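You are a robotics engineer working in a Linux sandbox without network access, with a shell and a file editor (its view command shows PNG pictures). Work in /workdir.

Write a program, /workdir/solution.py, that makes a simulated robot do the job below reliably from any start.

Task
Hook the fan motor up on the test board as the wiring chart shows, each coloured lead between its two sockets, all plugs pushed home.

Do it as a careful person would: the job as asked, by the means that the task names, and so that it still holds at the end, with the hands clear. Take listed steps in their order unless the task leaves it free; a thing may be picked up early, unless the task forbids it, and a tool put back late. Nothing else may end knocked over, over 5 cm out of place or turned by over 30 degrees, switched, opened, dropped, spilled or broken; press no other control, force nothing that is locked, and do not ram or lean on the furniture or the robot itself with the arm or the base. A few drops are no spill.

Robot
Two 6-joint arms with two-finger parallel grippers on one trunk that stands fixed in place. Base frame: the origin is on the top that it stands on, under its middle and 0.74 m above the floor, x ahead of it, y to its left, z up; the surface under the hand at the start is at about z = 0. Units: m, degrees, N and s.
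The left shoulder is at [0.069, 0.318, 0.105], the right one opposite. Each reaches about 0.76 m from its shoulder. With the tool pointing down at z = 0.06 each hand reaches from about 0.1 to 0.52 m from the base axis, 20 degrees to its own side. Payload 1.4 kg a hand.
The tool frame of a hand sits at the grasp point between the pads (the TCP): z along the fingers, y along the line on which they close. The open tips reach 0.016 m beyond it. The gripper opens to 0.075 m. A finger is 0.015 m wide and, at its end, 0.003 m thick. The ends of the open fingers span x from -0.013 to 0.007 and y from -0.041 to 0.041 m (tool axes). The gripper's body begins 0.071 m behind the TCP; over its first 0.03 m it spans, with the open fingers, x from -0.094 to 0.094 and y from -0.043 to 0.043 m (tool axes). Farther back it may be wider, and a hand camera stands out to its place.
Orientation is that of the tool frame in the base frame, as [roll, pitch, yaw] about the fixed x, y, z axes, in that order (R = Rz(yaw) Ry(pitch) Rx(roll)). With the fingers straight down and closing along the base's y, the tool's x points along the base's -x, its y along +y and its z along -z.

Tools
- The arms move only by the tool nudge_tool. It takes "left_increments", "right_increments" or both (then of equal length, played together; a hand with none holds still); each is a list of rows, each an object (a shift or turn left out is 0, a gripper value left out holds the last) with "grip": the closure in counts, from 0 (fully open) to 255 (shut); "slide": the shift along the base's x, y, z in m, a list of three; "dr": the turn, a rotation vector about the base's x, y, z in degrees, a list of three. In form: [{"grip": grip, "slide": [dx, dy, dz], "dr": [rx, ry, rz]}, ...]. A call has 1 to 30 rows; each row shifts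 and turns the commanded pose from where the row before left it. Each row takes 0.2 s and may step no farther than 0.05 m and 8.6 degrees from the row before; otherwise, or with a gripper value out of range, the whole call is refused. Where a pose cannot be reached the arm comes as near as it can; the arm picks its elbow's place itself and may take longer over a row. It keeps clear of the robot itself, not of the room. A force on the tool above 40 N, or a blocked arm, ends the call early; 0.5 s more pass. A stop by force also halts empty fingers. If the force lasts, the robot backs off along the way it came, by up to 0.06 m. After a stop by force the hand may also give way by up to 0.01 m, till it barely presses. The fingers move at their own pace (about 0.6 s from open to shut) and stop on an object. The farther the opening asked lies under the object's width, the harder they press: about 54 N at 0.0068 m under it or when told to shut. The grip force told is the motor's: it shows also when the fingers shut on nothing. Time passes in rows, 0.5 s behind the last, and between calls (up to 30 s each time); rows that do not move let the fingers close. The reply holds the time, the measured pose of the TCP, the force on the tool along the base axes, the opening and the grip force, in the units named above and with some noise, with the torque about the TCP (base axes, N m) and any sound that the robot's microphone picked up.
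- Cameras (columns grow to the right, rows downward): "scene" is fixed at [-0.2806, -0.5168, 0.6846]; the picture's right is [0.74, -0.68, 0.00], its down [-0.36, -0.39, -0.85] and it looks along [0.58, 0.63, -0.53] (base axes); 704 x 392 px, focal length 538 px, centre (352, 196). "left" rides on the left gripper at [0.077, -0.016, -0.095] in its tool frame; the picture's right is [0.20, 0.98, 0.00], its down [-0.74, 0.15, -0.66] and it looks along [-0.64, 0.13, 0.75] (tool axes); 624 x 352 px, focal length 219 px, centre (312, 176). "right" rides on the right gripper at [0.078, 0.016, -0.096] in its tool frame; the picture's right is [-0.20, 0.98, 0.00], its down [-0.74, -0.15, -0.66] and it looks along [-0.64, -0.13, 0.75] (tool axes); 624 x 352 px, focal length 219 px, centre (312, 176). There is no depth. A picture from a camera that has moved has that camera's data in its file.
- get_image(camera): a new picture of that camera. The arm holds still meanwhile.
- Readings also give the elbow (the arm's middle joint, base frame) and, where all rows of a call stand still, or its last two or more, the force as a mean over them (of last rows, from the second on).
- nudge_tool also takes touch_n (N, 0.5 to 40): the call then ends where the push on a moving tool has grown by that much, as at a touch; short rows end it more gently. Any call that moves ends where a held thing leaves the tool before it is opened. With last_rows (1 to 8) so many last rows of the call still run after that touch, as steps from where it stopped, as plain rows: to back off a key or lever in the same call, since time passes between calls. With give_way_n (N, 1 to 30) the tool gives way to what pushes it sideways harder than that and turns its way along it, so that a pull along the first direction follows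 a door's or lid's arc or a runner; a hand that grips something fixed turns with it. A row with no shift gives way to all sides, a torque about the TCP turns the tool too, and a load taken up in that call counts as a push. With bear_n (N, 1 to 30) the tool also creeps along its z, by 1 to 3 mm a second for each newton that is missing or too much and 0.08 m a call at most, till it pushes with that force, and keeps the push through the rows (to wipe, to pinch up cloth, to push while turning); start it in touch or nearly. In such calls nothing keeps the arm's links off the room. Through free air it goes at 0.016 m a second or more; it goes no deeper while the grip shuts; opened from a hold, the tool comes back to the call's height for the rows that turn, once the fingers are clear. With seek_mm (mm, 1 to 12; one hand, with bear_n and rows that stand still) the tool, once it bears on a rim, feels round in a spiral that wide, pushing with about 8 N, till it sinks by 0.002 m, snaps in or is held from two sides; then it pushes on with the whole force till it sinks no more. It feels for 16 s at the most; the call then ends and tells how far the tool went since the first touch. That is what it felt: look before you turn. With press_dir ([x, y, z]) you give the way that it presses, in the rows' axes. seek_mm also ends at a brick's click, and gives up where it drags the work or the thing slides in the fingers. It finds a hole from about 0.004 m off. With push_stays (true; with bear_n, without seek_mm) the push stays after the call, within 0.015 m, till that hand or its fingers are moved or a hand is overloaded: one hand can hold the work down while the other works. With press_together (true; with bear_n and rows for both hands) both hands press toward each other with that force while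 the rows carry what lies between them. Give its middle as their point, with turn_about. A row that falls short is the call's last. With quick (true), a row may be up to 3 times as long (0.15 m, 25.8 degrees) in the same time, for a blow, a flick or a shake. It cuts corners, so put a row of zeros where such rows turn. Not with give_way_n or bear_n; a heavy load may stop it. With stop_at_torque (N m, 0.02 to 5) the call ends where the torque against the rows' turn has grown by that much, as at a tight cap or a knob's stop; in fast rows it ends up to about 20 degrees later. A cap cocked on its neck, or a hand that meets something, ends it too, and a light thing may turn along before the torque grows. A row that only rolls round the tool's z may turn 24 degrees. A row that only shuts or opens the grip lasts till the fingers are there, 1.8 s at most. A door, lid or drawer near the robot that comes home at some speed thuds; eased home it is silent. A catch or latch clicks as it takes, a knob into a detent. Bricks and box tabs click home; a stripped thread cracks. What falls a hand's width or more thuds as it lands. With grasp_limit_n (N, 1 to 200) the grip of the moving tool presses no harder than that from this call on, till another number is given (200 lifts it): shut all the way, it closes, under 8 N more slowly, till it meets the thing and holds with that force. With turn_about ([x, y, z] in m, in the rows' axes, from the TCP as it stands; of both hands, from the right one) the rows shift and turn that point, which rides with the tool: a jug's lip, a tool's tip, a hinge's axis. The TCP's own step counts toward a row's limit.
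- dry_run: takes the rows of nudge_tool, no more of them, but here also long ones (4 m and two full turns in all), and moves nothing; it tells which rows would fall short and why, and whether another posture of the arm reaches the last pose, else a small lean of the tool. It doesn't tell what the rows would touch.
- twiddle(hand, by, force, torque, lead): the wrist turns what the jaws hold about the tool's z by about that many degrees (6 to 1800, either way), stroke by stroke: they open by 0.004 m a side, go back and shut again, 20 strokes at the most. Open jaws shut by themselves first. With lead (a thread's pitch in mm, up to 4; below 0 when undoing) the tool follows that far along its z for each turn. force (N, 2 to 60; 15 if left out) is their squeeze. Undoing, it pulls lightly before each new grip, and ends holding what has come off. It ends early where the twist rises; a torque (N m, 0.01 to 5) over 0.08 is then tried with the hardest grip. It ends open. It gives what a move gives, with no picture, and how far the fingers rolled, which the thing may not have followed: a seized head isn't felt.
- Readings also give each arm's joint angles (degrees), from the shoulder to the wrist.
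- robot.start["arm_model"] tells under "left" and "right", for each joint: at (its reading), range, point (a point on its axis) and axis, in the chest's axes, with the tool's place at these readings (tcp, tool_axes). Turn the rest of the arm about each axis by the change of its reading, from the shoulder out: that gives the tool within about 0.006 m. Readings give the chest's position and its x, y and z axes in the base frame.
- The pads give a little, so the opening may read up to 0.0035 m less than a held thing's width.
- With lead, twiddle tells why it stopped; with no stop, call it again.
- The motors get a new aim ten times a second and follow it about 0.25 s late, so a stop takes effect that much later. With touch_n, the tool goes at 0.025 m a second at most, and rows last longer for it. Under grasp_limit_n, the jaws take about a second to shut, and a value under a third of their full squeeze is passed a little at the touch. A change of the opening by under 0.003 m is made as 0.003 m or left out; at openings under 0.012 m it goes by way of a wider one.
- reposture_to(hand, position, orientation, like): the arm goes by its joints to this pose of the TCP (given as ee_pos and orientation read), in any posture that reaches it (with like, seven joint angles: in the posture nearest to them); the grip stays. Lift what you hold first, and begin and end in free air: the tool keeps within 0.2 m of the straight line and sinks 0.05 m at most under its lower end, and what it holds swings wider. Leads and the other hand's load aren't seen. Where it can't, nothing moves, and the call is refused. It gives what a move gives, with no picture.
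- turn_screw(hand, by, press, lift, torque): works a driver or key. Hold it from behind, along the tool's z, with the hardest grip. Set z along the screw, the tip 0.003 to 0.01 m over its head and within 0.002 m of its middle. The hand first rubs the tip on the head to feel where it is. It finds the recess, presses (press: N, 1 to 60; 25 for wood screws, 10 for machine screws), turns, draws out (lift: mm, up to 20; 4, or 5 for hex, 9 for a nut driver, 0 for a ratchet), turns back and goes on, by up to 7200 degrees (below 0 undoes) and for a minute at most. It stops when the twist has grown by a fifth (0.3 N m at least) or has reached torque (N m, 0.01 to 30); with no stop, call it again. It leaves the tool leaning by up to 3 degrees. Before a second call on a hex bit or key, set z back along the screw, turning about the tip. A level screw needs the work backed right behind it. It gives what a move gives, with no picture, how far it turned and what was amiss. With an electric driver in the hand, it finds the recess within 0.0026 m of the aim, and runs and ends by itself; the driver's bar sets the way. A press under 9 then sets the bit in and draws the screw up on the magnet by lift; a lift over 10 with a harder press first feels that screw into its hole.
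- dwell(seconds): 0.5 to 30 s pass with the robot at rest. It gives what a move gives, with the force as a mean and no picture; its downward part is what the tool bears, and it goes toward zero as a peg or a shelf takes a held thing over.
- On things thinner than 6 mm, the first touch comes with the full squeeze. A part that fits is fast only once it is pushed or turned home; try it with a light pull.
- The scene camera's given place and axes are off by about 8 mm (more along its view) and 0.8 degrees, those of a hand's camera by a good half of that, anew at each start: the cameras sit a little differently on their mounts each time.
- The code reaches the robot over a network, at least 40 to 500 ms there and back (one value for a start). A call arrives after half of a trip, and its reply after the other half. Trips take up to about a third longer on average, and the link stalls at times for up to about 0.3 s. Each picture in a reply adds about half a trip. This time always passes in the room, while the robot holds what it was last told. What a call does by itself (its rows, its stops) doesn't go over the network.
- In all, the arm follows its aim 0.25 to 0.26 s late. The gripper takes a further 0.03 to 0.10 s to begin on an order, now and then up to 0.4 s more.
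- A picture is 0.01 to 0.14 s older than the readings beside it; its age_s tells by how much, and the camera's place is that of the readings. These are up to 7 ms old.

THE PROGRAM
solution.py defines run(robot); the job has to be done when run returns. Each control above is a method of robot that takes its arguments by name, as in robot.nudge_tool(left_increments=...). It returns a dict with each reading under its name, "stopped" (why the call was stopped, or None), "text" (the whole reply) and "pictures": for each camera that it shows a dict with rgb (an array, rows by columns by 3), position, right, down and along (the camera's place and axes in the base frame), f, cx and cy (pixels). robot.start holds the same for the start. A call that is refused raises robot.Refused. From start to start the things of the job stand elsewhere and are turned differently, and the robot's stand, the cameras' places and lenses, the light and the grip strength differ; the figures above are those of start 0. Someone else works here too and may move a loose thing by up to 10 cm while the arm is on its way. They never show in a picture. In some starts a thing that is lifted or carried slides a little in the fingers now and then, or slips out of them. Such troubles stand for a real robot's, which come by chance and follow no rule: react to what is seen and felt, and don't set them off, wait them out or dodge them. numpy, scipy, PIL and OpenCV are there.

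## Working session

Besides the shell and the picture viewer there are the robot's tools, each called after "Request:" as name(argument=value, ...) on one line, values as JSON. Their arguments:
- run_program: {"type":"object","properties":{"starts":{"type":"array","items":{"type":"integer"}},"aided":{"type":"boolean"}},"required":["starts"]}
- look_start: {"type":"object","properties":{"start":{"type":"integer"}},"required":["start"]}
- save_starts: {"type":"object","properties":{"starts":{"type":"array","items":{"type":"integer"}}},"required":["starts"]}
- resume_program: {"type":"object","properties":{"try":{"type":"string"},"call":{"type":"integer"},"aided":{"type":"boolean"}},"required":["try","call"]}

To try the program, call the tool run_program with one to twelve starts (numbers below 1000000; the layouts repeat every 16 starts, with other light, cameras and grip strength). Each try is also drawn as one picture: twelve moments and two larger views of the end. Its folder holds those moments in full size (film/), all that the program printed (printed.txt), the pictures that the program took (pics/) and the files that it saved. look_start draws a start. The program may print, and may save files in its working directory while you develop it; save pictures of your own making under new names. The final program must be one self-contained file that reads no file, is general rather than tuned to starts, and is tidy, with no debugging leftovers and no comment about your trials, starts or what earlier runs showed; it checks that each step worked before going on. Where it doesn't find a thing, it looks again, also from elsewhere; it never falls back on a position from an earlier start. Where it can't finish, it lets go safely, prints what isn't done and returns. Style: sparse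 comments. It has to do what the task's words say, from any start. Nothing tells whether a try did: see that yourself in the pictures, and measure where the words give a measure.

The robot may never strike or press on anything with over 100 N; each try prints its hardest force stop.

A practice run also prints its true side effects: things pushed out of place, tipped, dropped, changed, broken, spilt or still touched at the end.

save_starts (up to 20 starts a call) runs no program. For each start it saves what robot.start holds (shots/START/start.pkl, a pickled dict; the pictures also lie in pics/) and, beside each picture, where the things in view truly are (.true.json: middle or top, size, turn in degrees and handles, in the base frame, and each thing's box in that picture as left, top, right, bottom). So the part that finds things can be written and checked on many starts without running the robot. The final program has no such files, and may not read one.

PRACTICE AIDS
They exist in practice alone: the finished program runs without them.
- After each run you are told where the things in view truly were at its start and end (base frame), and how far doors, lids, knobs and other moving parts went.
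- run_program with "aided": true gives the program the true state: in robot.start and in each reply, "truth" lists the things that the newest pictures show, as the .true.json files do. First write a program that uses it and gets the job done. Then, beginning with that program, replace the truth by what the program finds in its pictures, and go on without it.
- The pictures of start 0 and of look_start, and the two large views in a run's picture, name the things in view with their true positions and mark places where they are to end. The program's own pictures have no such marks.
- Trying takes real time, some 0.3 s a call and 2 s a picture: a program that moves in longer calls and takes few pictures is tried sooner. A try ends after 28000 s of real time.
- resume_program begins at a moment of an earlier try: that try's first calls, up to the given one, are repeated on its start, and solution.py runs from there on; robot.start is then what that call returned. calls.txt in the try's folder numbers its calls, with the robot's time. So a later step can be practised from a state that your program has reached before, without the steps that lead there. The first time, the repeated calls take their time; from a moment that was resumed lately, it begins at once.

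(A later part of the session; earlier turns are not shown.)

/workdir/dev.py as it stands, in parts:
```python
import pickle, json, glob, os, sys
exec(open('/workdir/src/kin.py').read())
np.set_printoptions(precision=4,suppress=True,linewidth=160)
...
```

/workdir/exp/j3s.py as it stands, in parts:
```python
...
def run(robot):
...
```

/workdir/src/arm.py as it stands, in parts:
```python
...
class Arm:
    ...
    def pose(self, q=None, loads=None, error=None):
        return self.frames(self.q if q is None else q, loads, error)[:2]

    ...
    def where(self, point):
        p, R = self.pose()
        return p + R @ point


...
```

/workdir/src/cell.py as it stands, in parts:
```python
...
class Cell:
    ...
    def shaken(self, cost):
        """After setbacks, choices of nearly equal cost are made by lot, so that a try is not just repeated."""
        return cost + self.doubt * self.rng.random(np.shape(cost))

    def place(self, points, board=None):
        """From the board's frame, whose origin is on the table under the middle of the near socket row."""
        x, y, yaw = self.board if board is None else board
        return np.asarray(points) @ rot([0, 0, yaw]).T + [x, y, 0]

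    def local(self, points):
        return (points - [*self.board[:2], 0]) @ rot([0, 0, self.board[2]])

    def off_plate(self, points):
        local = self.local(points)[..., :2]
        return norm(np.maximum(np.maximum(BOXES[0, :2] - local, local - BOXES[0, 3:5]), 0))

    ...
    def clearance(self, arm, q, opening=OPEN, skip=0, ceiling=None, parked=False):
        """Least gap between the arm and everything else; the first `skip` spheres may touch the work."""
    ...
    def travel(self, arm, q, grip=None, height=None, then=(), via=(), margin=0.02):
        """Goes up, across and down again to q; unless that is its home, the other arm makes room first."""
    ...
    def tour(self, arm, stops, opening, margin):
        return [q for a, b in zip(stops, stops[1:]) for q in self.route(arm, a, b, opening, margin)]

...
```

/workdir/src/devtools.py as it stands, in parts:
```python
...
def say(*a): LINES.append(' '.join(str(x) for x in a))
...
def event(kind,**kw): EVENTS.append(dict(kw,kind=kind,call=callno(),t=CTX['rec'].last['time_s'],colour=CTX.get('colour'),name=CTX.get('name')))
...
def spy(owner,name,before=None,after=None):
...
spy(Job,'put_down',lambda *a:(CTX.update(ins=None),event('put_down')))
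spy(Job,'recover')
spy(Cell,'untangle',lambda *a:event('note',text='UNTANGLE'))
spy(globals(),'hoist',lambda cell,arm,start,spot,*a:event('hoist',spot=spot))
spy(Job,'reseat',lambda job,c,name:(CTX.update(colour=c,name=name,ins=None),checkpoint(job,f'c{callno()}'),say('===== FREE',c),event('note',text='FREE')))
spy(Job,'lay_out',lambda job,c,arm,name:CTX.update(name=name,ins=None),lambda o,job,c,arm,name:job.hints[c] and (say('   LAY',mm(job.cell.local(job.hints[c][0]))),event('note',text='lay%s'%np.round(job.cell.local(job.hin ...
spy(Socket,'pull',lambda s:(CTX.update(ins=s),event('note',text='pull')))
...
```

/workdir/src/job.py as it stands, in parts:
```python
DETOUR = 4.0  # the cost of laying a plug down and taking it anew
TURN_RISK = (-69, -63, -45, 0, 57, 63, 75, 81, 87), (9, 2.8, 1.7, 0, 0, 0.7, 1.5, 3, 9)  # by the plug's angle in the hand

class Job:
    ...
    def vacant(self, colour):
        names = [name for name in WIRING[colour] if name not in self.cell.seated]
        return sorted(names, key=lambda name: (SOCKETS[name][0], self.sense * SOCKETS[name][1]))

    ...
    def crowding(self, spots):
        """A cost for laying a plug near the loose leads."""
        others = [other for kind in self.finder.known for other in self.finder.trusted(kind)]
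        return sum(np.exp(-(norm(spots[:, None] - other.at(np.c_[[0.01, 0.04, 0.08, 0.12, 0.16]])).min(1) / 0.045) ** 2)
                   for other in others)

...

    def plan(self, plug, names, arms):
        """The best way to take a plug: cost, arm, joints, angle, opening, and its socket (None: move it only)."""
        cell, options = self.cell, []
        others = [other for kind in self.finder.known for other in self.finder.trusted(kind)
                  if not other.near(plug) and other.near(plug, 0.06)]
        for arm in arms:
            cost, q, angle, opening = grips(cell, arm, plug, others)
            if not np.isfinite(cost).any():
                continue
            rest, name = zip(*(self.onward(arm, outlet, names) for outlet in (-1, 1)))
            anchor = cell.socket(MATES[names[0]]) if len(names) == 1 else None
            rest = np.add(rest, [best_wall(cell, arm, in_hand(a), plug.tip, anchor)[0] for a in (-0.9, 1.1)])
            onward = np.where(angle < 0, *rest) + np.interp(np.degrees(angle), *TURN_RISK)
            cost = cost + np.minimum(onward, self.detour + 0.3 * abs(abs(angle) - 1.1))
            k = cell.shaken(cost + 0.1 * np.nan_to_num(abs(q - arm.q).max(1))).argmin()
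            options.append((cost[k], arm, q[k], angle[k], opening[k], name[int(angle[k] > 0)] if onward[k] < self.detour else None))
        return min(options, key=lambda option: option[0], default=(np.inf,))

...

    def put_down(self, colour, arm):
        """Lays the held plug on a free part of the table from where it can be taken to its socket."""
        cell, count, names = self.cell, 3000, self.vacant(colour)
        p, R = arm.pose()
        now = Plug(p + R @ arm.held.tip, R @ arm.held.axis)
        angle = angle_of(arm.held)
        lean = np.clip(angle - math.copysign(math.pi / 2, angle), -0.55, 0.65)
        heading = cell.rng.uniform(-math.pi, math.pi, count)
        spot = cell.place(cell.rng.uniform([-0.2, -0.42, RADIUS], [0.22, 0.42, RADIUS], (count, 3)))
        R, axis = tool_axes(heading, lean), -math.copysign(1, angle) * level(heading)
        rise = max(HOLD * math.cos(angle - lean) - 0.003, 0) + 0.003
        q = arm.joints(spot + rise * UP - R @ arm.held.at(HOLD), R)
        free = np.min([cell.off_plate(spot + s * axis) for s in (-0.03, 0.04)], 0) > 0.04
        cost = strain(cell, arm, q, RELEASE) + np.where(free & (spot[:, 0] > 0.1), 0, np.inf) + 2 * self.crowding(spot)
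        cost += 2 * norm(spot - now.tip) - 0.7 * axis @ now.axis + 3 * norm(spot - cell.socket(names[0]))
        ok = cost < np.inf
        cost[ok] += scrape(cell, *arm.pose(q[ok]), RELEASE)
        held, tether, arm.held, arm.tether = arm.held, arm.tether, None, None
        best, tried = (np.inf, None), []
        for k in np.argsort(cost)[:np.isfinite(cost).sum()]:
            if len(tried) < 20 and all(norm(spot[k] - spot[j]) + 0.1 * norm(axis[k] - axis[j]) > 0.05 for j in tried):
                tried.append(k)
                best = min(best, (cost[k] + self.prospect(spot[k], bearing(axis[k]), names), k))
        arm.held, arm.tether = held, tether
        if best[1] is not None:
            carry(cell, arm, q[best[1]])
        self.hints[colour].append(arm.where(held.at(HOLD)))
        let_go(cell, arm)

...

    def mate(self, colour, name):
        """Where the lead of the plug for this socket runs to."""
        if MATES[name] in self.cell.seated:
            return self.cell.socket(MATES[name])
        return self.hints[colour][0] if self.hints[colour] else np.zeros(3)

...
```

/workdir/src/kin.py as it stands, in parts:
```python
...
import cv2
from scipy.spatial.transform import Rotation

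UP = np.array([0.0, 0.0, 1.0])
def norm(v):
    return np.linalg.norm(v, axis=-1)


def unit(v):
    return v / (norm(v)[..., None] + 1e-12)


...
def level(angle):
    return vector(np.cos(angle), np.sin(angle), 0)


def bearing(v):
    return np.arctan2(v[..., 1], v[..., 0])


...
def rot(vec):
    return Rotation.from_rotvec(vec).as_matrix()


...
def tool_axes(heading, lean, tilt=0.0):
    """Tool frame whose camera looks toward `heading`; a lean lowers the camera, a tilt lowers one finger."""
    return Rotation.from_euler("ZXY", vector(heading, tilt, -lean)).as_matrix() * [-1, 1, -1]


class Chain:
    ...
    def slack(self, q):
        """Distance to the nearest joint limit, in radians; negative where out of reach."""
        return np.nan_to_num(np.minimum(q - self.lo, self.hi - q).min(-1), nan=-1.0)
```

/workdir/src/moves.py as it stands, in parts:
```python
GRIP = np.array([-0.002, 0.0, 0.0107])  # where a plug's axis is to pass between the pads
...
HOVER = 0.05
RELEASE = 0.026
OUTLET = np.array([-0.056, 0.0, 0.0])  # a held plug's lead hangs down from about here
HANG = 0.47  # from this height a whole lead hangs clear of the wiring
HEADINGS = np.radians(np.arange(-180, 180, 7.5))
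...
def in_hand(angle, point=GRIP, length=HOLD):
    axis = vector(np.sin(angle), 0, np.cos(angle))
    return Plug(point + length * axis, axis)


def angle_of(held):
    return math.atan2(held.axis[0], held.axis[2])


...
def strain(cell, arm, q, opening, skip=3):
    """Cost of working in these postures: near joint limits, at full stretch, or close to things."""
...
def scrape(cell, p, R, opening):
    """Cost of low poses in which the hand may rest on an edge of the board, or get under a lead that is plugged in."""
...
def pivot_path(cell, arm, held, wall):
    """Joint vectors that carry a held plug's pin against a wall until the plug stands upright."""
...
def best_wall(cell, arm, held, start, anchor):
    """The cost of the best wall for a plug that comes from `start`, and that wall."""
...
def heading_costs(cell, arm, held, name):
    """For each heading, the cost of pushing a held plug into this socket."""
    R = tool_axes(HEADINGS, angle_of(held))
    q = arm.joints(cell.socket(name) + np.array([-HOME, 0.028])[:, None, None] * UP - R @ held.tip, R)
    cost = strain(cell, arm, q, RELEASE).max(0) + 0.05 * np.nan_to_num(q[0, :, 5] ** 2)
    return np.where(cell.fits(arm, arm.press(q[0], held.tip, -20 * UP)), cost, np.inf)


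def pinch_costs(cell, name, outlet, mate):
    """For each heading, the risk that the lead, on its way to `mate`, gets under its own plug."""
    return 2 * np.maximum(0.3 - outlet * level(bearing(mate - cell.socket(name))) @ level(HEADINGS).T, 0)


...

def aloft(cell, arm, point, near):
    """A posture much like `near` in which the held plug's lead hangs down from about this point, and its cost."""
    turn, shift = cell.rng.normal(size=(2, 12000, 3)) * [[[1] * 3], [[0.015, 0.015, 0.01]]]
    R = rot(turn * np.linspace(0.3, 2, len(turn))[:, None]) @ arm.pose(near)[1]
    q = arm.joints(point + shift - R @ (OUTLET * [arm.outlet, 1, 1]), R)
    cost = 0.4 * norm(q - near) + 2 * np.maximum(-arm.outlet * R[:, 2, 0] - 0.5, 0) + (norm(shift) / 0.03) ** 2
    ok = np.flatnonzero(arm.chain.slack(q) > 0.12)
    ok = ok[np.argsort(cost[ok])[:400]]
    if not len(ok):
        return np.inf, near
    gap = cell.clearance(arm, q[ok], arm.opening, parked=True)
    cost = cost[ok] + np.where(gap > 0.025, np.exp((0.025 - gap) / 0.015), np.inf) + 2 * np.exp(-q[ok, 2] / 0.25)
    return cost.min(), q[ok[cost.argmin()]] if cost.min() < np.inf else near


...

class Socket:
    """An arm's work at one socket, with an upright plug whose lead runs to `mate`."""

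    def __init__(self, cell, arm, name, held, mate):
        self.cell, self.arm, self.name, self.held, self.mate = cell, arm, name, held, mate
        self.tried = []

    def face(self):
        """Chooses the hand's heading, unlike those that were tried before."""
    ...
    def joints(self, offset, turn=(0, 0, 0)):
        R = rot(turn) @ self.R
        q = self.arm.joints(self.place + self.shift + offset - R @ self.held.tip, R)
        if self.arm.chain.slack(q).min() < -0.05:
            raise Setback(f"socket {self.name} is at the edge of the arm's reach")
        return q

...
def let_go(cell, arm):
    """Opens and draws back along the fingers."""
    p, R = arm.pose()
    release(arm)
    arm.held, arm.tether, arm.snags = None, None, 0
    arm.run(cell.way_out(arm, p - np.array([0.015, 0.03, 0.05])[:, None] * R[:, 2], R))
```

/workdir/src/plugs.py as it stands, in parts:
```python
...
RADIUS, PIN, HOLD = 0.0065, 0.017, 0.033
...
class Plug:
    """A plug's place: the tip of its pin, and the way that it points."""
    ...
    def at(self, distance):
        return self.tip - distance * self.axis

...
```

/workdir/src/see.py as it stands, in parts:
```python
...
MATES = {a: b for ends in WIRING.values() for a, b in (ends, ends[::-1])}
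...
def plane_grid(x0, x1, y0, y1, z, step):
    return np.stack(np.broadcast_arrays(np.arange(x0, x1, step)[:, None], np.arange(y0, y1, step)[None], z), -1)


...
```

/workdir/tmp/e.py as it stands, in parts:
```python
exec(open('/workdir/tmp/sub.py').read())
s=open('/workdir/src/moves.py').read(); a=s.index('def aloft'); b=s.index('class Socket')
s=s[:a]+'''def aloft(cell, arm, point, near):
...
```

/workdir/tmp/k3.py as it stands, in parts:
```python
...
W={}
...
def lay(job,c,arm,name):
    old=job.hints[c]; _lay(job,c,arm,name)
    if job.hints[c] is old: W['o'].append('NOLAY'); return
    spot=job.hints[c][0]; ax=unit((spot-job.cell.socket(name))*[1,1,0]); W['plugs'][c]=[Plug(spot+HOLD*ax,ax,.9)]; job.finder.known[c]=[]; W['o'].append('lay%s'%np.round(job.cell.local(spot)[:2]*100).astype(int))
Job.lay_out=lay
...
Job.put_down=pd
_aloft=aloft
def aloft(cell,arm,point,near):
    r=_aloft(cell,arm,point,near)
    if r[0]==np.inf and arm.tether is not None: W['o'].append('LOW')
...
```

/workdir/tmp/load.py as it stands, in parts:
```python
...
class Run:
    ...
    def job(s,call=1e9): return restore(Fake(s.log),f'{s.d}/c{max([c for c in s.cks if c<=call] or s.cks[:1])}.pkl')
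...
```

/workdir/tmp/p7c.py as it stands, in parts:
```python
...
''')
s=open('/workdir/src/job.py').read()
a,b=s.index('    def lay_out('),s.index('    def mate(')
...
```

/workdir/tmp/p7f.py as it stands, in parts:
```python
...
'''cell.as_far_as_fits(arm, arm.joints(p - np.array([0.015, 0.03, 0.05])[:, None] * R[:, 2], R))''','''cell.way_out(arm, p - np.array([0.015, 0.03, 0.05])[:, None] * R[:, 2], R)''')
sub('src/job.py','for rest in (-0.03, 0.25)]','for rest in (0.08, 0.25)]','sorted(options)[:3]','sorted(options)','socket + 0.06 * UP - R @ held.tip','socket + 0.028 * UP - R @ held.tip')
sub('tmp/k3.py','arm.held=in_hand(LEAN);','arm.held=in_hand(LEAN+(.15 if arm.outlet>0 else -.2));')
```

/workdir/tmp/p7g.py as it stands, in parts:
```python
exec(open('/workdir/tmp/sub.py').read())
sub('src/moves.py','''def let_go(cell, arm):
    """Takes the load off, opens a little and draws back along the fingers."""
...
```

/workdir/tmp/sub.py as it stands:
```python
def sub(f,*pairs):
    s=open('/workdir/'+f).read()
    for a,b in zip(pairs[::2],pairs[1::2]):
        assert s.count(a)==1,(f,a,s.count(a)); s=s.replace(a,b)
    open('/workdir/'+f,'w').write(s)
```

```bash
cd /workdir && cat > tmp/p8.py <<'E'
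exec(open('/workdir/tmp/sub.py').read())
s=open('/workdir/src/moves.py').read()
a,b=s.index('def aloft('),s.index('class Socket:')
s=s[:a]+'''def airway(cell, arm, points, first, last):
    """The cost of the best postures in which a held plug's lead hangs free from these points in turn, and the postures."""
    turns = tool_axes(*cell.rng.uniform([-math.pi, -1.3, -1.3], [math.pi, 1.3, 1.3], (12000, 3)).T)
    turns = turns[(turns[:, 2, 2] < -0.25) & (arm.outlet * turns[:, 2, 0] > -0.45)]
    drape = 2 * (np.maximum(turns[:, 2, 2] + 0.55, 0) ** 2 + np.minimum(arm.outlet * turns[:, 2, 0] + 0.1, 0) ** 2)
    total, paths = np.zeros(1), first[None, None]
    for point in points:
        R = rot(bearing(point - arm.chain.base) * UP) @ turns
        q = arm.joints(point + arm.outlet * OUTLET * R[..., 0] * [1, 1, 0], R)
        ok = np.flatnonzero((arm.chain.slack(q) > 0.07) & (q[:, 2] > 0.35))
        steps = total[:, None] + 0.3 * norm(paths[:, -1, None] - q[ok]) ** 2 + drape[ok]
        keep = np.argsort(steps.min(0) + 0.3 * norm(q[ok] - last))[:250]
        q, steps = q[ok[keep]], steps[:, keep]
        clear = cell.clearance(arm, q, arm.opening, parked=True) > 0.02
        if not clear.any():
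            return np.inf, []
        total, paths = steps.min(0)[clear], np.concatenate([paths[steps.argmin(0)], q[:, None]], 1)[clear]
    total = total + 0.3 * norm(paths[:, -1] - last)
    return total.min(), list(paths[total.argmin(), 1:])


def gently(path):
    """The same way more slowly, and smoothed over one swing of a hanging lead."""
    count = max(len(path), min(2 * len(path), 21))
    t = np.arange(-4, count + 6) / count * (len(path) - 1)
    return np.transpose([np.convolve(np.interp(t, range(len(path)), q), np.ones(6) / 6, "valid") for q in np.transpose(path)])


def hoist_legs(cell, arm, start, spot, axis, then):
    """The cost of lifting a whole lead off `start` and laying its far plug on a spot, and the postures up, across and down."""
    here, ends = arm.pose()[0] * [1, 1, 0], (np.array([start, spot + 0.03 * axis]) - arm.chain.base) * [1, 1, 0]
    t = np.linspace(0, 1, 2 + int(norm(ends[1] - ends[0]) / 0.07))
    radius = np.interp(t, [0, 1], [np.clip(norm(ends[0]), 0.26, 0.5), norm(ends[1])])
    way = arm.chain.base + radius[:, None] * level(np.interp(t, [0, 1], bearing(ends)))
    points = [here + 0.25 * UP, (here + way[0]) / 2 + 0.36 * UP,
              *(way + np.interp(cell.off_plate(way) * (t > 0), [0.07, 0.13], [HANG, 0.38])[:, None] * UP),
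              *(way[-1] - back * axis + height * UP for back, height in ((0, 0.345), (0.05, 0.29), (0.1, 0.23)))]
    cost, q = airway(cell, arm, points, arm.want, then)
    return cost, (q[:3], q[2:-3], q[-4:])


def hoist(cell, arm, legs):
    cell.travel(arm, legs[0][0], height=0.2)
    for leg in legs:
        arm.run(gently([leg[0], *cell.tour(arm, leg, arm.opening, 0.015)]))


def carry(cell, arm, q, height=None, then=()):
    """Takes a held plug to q. A lead whose other end is plugged in goes high over that end, clear of the other plugs."""
    via = []
    if arm.tether is not None and norm(arm.pose(q)[0] - arm.pose()[0]) > 0.05:
        via = airway(cell, arm, [arm.tether + 0.22 * UP], *2 * [(arm.want + q) / 2])[1]
    cell.travel(arm, q, height=height, then=then, via=via)


'''+s[b:]
open('/workdir/src/moves.py','w').write(s)
sub('src/moves.py','''OUTLET = np.array([-0.056, 0.0, 0.0])  # a held plug's lead hangs down from about here
''','''OUTLET = 0.048  # a held plug's lead hangs down this far from the fingertips
''')
s=open('/workdir/src/job.py').read()
a,b=s.index('    def put_down('),s.index('    def mate(')
s=s[:a]+'''    def prospects(self, names, scatter, twist):
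        """Spots on the table and ways to point, with the cost of bringing a plug from about there to a socket."""
        cell, turn = self.cell, np.radians(np.arange(0, 360, 20))
        spot, axis = np.broadcast_arrays(cell.place(plane_grid(-0.3, 0.26, -0.5, 0.51, RADIUS, 0.025))[:, :, None], level(turn))
        anchor = cell.socket(MATES[names[0]]) if len(names) == 1 else None
        free = (np.minimum(cell.off_plate(spot - 0.025 * axis), cell.off_plate(spot + HOLD * axis)) > 0.015) & (spot[..., 0] > 0.02)
        if anchor is not None:
            free &= norm(spot - anchor) < 0.35
        least = np.full(free.sum(), HOPELESS)
        for arm in cell.arms:
            held, tether, arm.held, arm.tether = arm.held, arm.tether, None, None
            rest = self.rest(arm, names, cell.socket(names[0]))[0]
            for degrees in (57, 69, 81, -51, -75):
                onward = min(rest[degrees > 0] + np.interp(degrees, *TURN_RISK), DETOUR + 1.5)
                k = np.flatnonzero(least > onward + 0.2)
                R = tool_axes(bearing(-degrees * axis[free][k]), math.radians(degrees - math.copysign(90, degrees)))
                p = spot[free][k] - R @ GRIP
                cost = strain(cell, arm, arm.joints(p, R), 0.035) + scrape(cell, p + 0.002 * UP, R, 0.035)
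                cost[arm.chain.slack(arm.joints(p + HOVER * UP, R)) < 0.04] = np.inf
                least[k] = np.minimum(least[k], cost + onward)
            arm.held, arm.tether = held, tether
        cost = np.full(free.shape, HOPELESS)
        cost[free] = least
        cost = gaussian_filter(cost, (scatter / 0.025, scatter / 0.025, twist / turn[1]), mode=("nearest", "nearest", "wrap"))
        return spot[free], axis[free], cost[free] + 1.5 * self.crowding(spot[free])

    def put_down(self, colour, arm):
        """Lays the held plug on a free part of the table from where it can be taken to its socket."""
        cell, held, angle = self.cell, arm.held, angle_of(arm.held)
        side = arm.outlet if abs(angle) < 0.6 else math.copysign(1, angle)
        lean = np.clip(angle - side * math.pi / 2, -0.55, 0.65)
        rise = max(HOLD * math.cos(angle - lean), 0.003)
        spot, axis, cost = self.prospects(self.vacant(colour), 0.012 + rise, 0.4)
        R = tool_axes(bearing(-side * axis), lean)
        p = spot + rise * UP - R @ held.at(HOLD)
        q = arm.joints(p, R)
        trail = unit((spot - (arm.pose()[0] if arm.tether is None else arm.tether)) * [1, 1, 0])
        cost += strain(cell, arm, q, RELEASE) + scrape(cell, p, R, RELEASE) + norm(spot - arm.pose()[0])
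        cost = cell.shaken(cost + 0.5 * (1 - (trail * axis).sum(1)) ** 2)
        if cost.min() < np.inf:
            carry(cell, arm, q[cost.argmin()])
        self.hints[colour].append(arm.where(held.at(HOLD)))
        let_go(cell, arm)

    def lay_out(self, colour, arm, name):
        """Lifts the whole lead, and lays its loose end on open table within reach of the socket."""
        cell, socket, held = self.cell, self.cell.socket(name), arm.held
        spot, axis, cost = self.prospects([MATES[name]], 0.03, 0.5)
        bend = spot - 0.07 * axis
        span = norm((bend[:, None] - socket - OUTLET * arm.outlet * level(HEADINGS))[..., :2])
        costs = heading_costs(cell, arm, held, name) + pinch_costs(cell, name, arm.outlet, bend)
        costs += (np.maximum(span - 0.125, 0) / 0.035) ** 2
        cost = cell.shaken(cost + costs.min(1) + 0.5 * (1 - (unit(spot - socket) * axis).sum(1)) ** 2)
        cost[abs(norm(spot + 0.03 * axis - arm.chain.base) - 0.37) > 0.15] = np.inf
        R = tool_axes(HEADINGS[costs.argmin(1)], angle_of(held))
        final = arm.joints(socket + 0.028 * UP - R @ held.tip, R)
        start, best = np.mean([arm.pose()[0], *self.hints[colour][:1]], 0), (np.inf,)
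        for _ in range(20):
            k = cost.argmin()
            if cost[k] + 0.5 >= best[0]:
                break
            effort, legs = hoist_legs(cell, arm, start, spot[k], axis[k], final[k])
            best = min(best, (cost[k] + 0.5 * effort, spot[k], axis[k], legs), key=lambda option: option[0])
            cost[norm(spot - spot[k]) + 0.03 * norm(axis - axis[k]) < 0.04] = np.inf
        if best[0] < np.inf:
            self.hints[colour], self.laid = [best[1]], best[:3]
            hoist(cell, arm, best[3])

    def bring_along(self, colour, arm, wall):
        """A loose lead that would be dragged across the wiring on the way to a wall is lifted over it."""
        cell, ends = self.cell, [arm.pose()[0], *self.hints[colour][:1]]
        if arm.tether is None and cell.seated and cell.local(ends[-1])[1] * wall[1] < -0.01:
            side = math.copysign(1, wall[1])
            spot, axis = cell.place([0.03, 0.3 * side, RADIUS]), level(cell.board[2] + side * math.pi / 2)
            effort, legs = hoist_legs(cell, arm, np.mean(ends, 0), spot, axis, pivot_path(cell, arm, arm.held, wall)[0])
            if effort < np.inf:
                self.hints[colour] = [spot]
                hoist(cell, arm, legs)

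'''+s[b:]
open('/workdir/src/job.py','w').write(s)
sub('src/job.py','''            rest, name = zip(*(self.onward(arm, outlet, names) for outlet in (-1, 1)))
            anchor = cell.socket(MATES[names[0]]) if len(names) == 1 else None
            rest = np.add(rest, [best_wall(cell, arm, in_hand(a), plug.tip, anchor)[0] for a in (-0.9, 1.1)])
''','''            rest, name = self.rest(arm, names, plug.tip)
''',
'''    def plan(self, plug, names, arms):''','''    def rest(self, arm, names, start):
        """For both ways round in this hand, the cost of turning a plug upright and bringing it home, and its socket."""
        cost, name = zip(*(self.onward(arm, outlet, names) for outlet in (-1, 1)))
        anchor = self.cell.socket(MATES[names[0]]) if len(names) == 1 else None
        return [c + best_wall(self.cell, arm, in_hand(a), start, anchor)[0] for c, a in zip(cost, (-0.9, 1.1))], name

    def plan(self, plug, names, arms):''',
'''TURN_RISK =''','''HOPELESS = 9.0
TURN_RISK =''')
sub('src/kin.py','from scipy.spatial','from scipy.ndimage import gaussian_filter\nfrom scipy.spatial')
s=open('/workdir/src/devtools.py').read().split('\n')
s=[l for l in s if not l.startswith("spy(Job,'lay_out'") and not l.startswith("spy(globals(),'hoist'")]
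i=s.index("spy(Job,'recover')")
s[i:i]=["spy(globals(),'hoist',lambda *a:event('hoist'))",
"def _laid(o,job,c,arm,name):",
"    if job.laid is None: return event('note',text='NOLAY')",
"    t='lay%s%.0f/%.1f'%(np.round(job.cell.local(job.laid[1])[:2]*1000).astype(int),np.degrees(bearing(job.laid[2])),job.laid[0]); say('   ',t); event('note',text=t,spot=job.laid[1],axis=job.laid[2])",
"spy(Job,'lay_out',lambda job,c,arm,name:(CTX.update(name=name,ins=None),setattr(job,'laid',None)),_laid)"]
open('/workdir/src/devtools.py','w').write('\n'.join(s))
sub('tmp/k3.py',"ax=unit((spot-job.cell.socket(name))*[1,1,0]); W['plugs'][c]=[Plug(spot+HOLD*ax,ax,.9)]","ax=level(bearing(job.laid[2])+NOISE*.5*job.cell.rng.normal()); W['plugs'][c]=[Plug(spot+NOISE*.025*job.cell.rng.normal(size=3)*[1,1,0]+HOLD*ax,ax,.9)]",
"'lay%s'%np.round(job.cell.local(spot)[:2]*100).astype(int))","'lay%s%.0f/%.1f'%(np.round(job.cell.local(spot)[:2]*100).astype(int),np.degrees(bearing(job.laid[2])),job.laid[0]))",
"W={}","W={}; NOISE=float(os.environ.get('NOISE',0))",
"""_aloft=aloft
def aloft(cell,arm,point,near):
    r=_aloft(cell,arm,point,near)""","""_aloft=airway
def airway(cell,arm,*a):
    r=_aloft(cell,arm,*a)""")
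E
python3 tmp/p8.py; cat > tmp/kk.sh <<'E'
export OMP_NUM_THREADS=1; cd /workdir; (timeout 570 python3 tmp/k3.py $1 > tmp/o1.txt 2>&1 &  timeout 570 python3 tmp/k3.py $2 > tmp/o2.txt 2>&1; wait); cat tmp/o1.txt tmp/o2.txt | sed -E 's/ p0\.[01]//g; s/ +/ /g; s/\[ /[/g' | cut -c1-200
E
sh tmp/kk.sh "0 1 3" "4 8"
```

```text
== 0 [0.3 0.25 0. ] [[-100, -20, 80, 45], [10, -20, 80, 45]]
 pur r-63 PUT[3 -38] r57 w0 lay[0 -35]-120/3.3 B h-7 p0.3 l57 w7 AUX h-82 
 bla l75 w11 lay[-2 -35]-120/3.2 A h-60 l57 w7 RUN h-82 
 red l57 w10 lay[0 -30]-120/4.5 3 h-38 l75 w7 HI h-90 
 yel r-81 PUT[18 -30] l-45 w2 lay[-17 -15]-140/4.4 2 h38 l63 w6 MID h-90 
 whi l69 w6 lay[-12 25]140/4.7 1 h60 l75 w10 LOW h-90 
 bro l63 w11 lay[-12 28]140/2.9 IN h60 l63 w10 L h-53 
 blu l75 w4 lay[-17 28]180/1.9 N h75 l57 w6 COM h75 
 t 701 calls 255 cpu 54
== 1 [0.25 0.17 0. ] [[-90, -20, 80, 45], [-10, -20, 80, 45]]
 pur r57 w0 lay[8 -35]-80/2.5 B h0 r57 w1 AUX h0 p2.4 
 bla l69 w6 lay[-12 -30]-160/3.3 A h-68 l57 w7 RUN h-82 
 red l57 w10 lay[5 -27]-20/5.5 3 h-60 l-45 w11 HI h60 
 yel r57 w0 lay[-10 -2]-140/8.4 2 h112 l-75 PUT[7 -28] l57 w6 MID h-98 
 whi l63 w6 lay[-2 28]120/6.1 1 h45 l75 w11 LOW h-98 
 bro l57 w11 lay[3 30]120/3.3 IN h53 l57 w10 L h-60 
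 blu r-63 PUT[8 -30] l57 w4 lay[-7 35]160/2.0 N h60 l57 LOW w6 LOW COM h75 
 t 733 calls 256 cpu 52
== 3 [0.3 -0.18 0. ] [[0, -35, 95, 45], [-90, -20, 80, 45]]
 blu r57 w4 lay[-15 30]160/3.6 N h68 r57 w7 COM h82 
 bro l57 w6 lay[5 33]80/3.5 L h15 l57 w6 IN h-7 p0.9 
 whi l-63 PUT[-13 3] r57 w1 lay[-15 8]140/4.9 1 h90 r75 w0 LOW h98 p0.8 
 yel r57 w0 lay[-15 8]140/5.0 2 h82 r75 w4 MID h105 p0.6 
 red r81 w1 lay[-7 -30]-120/3.9 3 h-53 r63 w4 HI h105 p0.6 
 bla l-63 PUT[-13 3] r57 w4 lay[-10 -32]-140/2.2 A h-45 r57 w6 RUN h-75 p0.2 
 pur r63 w4 lay[-12 -32]-160/1.7 B h-60 r57 w7 AUX h-82 
 t 738 calls 258 cpu 63
== 4 [0.29 -0.08 0. ] [[-30, -35, 95, 45], [-70, -20, 80, 45]]
 blu r57 w4 lay[-2 28]-160/4.8 N h60 l57 w3 COM h30 p1.6 
 bro l57 w6 lay[5 35]80/2.5 L h30 l57 w3 IN h22 
 whi l57 w6 lay[-15 -5]-140/5.0 1 h-90 r75 w0 LOW h98 p0.8 
 yel r57 w0 lay[10 -27]-80/5.6 2 h-45 r75 w0 MID h105 p0.6 
 red l57 w6 lay[-15 -7]180/5.6 3 h-105 r75 w0 HI h112 p0.3 
 bla l63 PUT[-20 -5] r57 w4 lay[-5 -35]-120/2.9 A h-30 r57 w7 RUN h112 p0.7 
 pur r57 w5 lay[0 -37]-120/1.9 B h-53 r57 w7 AUX h-75 p0.2 
 t 697 calls 244 cpu 51
== 8 [0.3 0.02 0. ] [[-40, -35, 95, 45], [-40, -35, 95, 45]]
 pur r57 w0 lay[3 -37]-100/2.2 B h-15 r57 w1 AUX h-45 p1.2 
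 bla l57 w6 lay[-17 -15]-140/4.5 A h-98 l63 w7 RUN h-82 
 red l57 w6 lay[-17 -15]-140/4.3 3 h-82 l63 w7 HI h-98 
 yel r57 w0 lay[-17 10]180/3.8 2 h75 l63 w6 MID h-98 
 whi l57 w6 lay[-17 -15]-160/4.2 1 h-68 l63 w6 LOW h-98 
 bro l57 w6 lay[5 30]100/3.1 IN h45 l75 w6 L h-75 
 blu r63 PUT[-23 12] l57 w6 lay[-2 38]120/2.4 N h53 l57 w6 COM h53 p0.8 
 t 680 calls 238 cpu 49
```

```bash
cd /workdir && ls && wc -l src/*.py exp/j3*.py && cat mk.sh
```

```text
__pycache__
dev.py
exp
lst.py
mg.py
mk.sh
mont.py
old
pics
runs
sh.py
shots
sim.py
solution.py
src
start0
tmp
   196 src/arm.py
    45 src/base0.py
   297 src/cell.py
   106 src/devtools.py
    53 src/expbase.py
    53 src/find.py
   282 src/job.py
   110 src/kin.py
   408 src/moves.py
   170 src/plugs.py
   146 src/see.py
    39 exp/j3.py
    39 exp/j3s.py
  1944 total
cd /workdir; cat src/kin.py src/see.py src/arm.py src/cell.py src/plugs.py src/find.py src/moves.py src/job.py src/devtools.py $1 > solution.py; python3 -m py_compile solution.py
```

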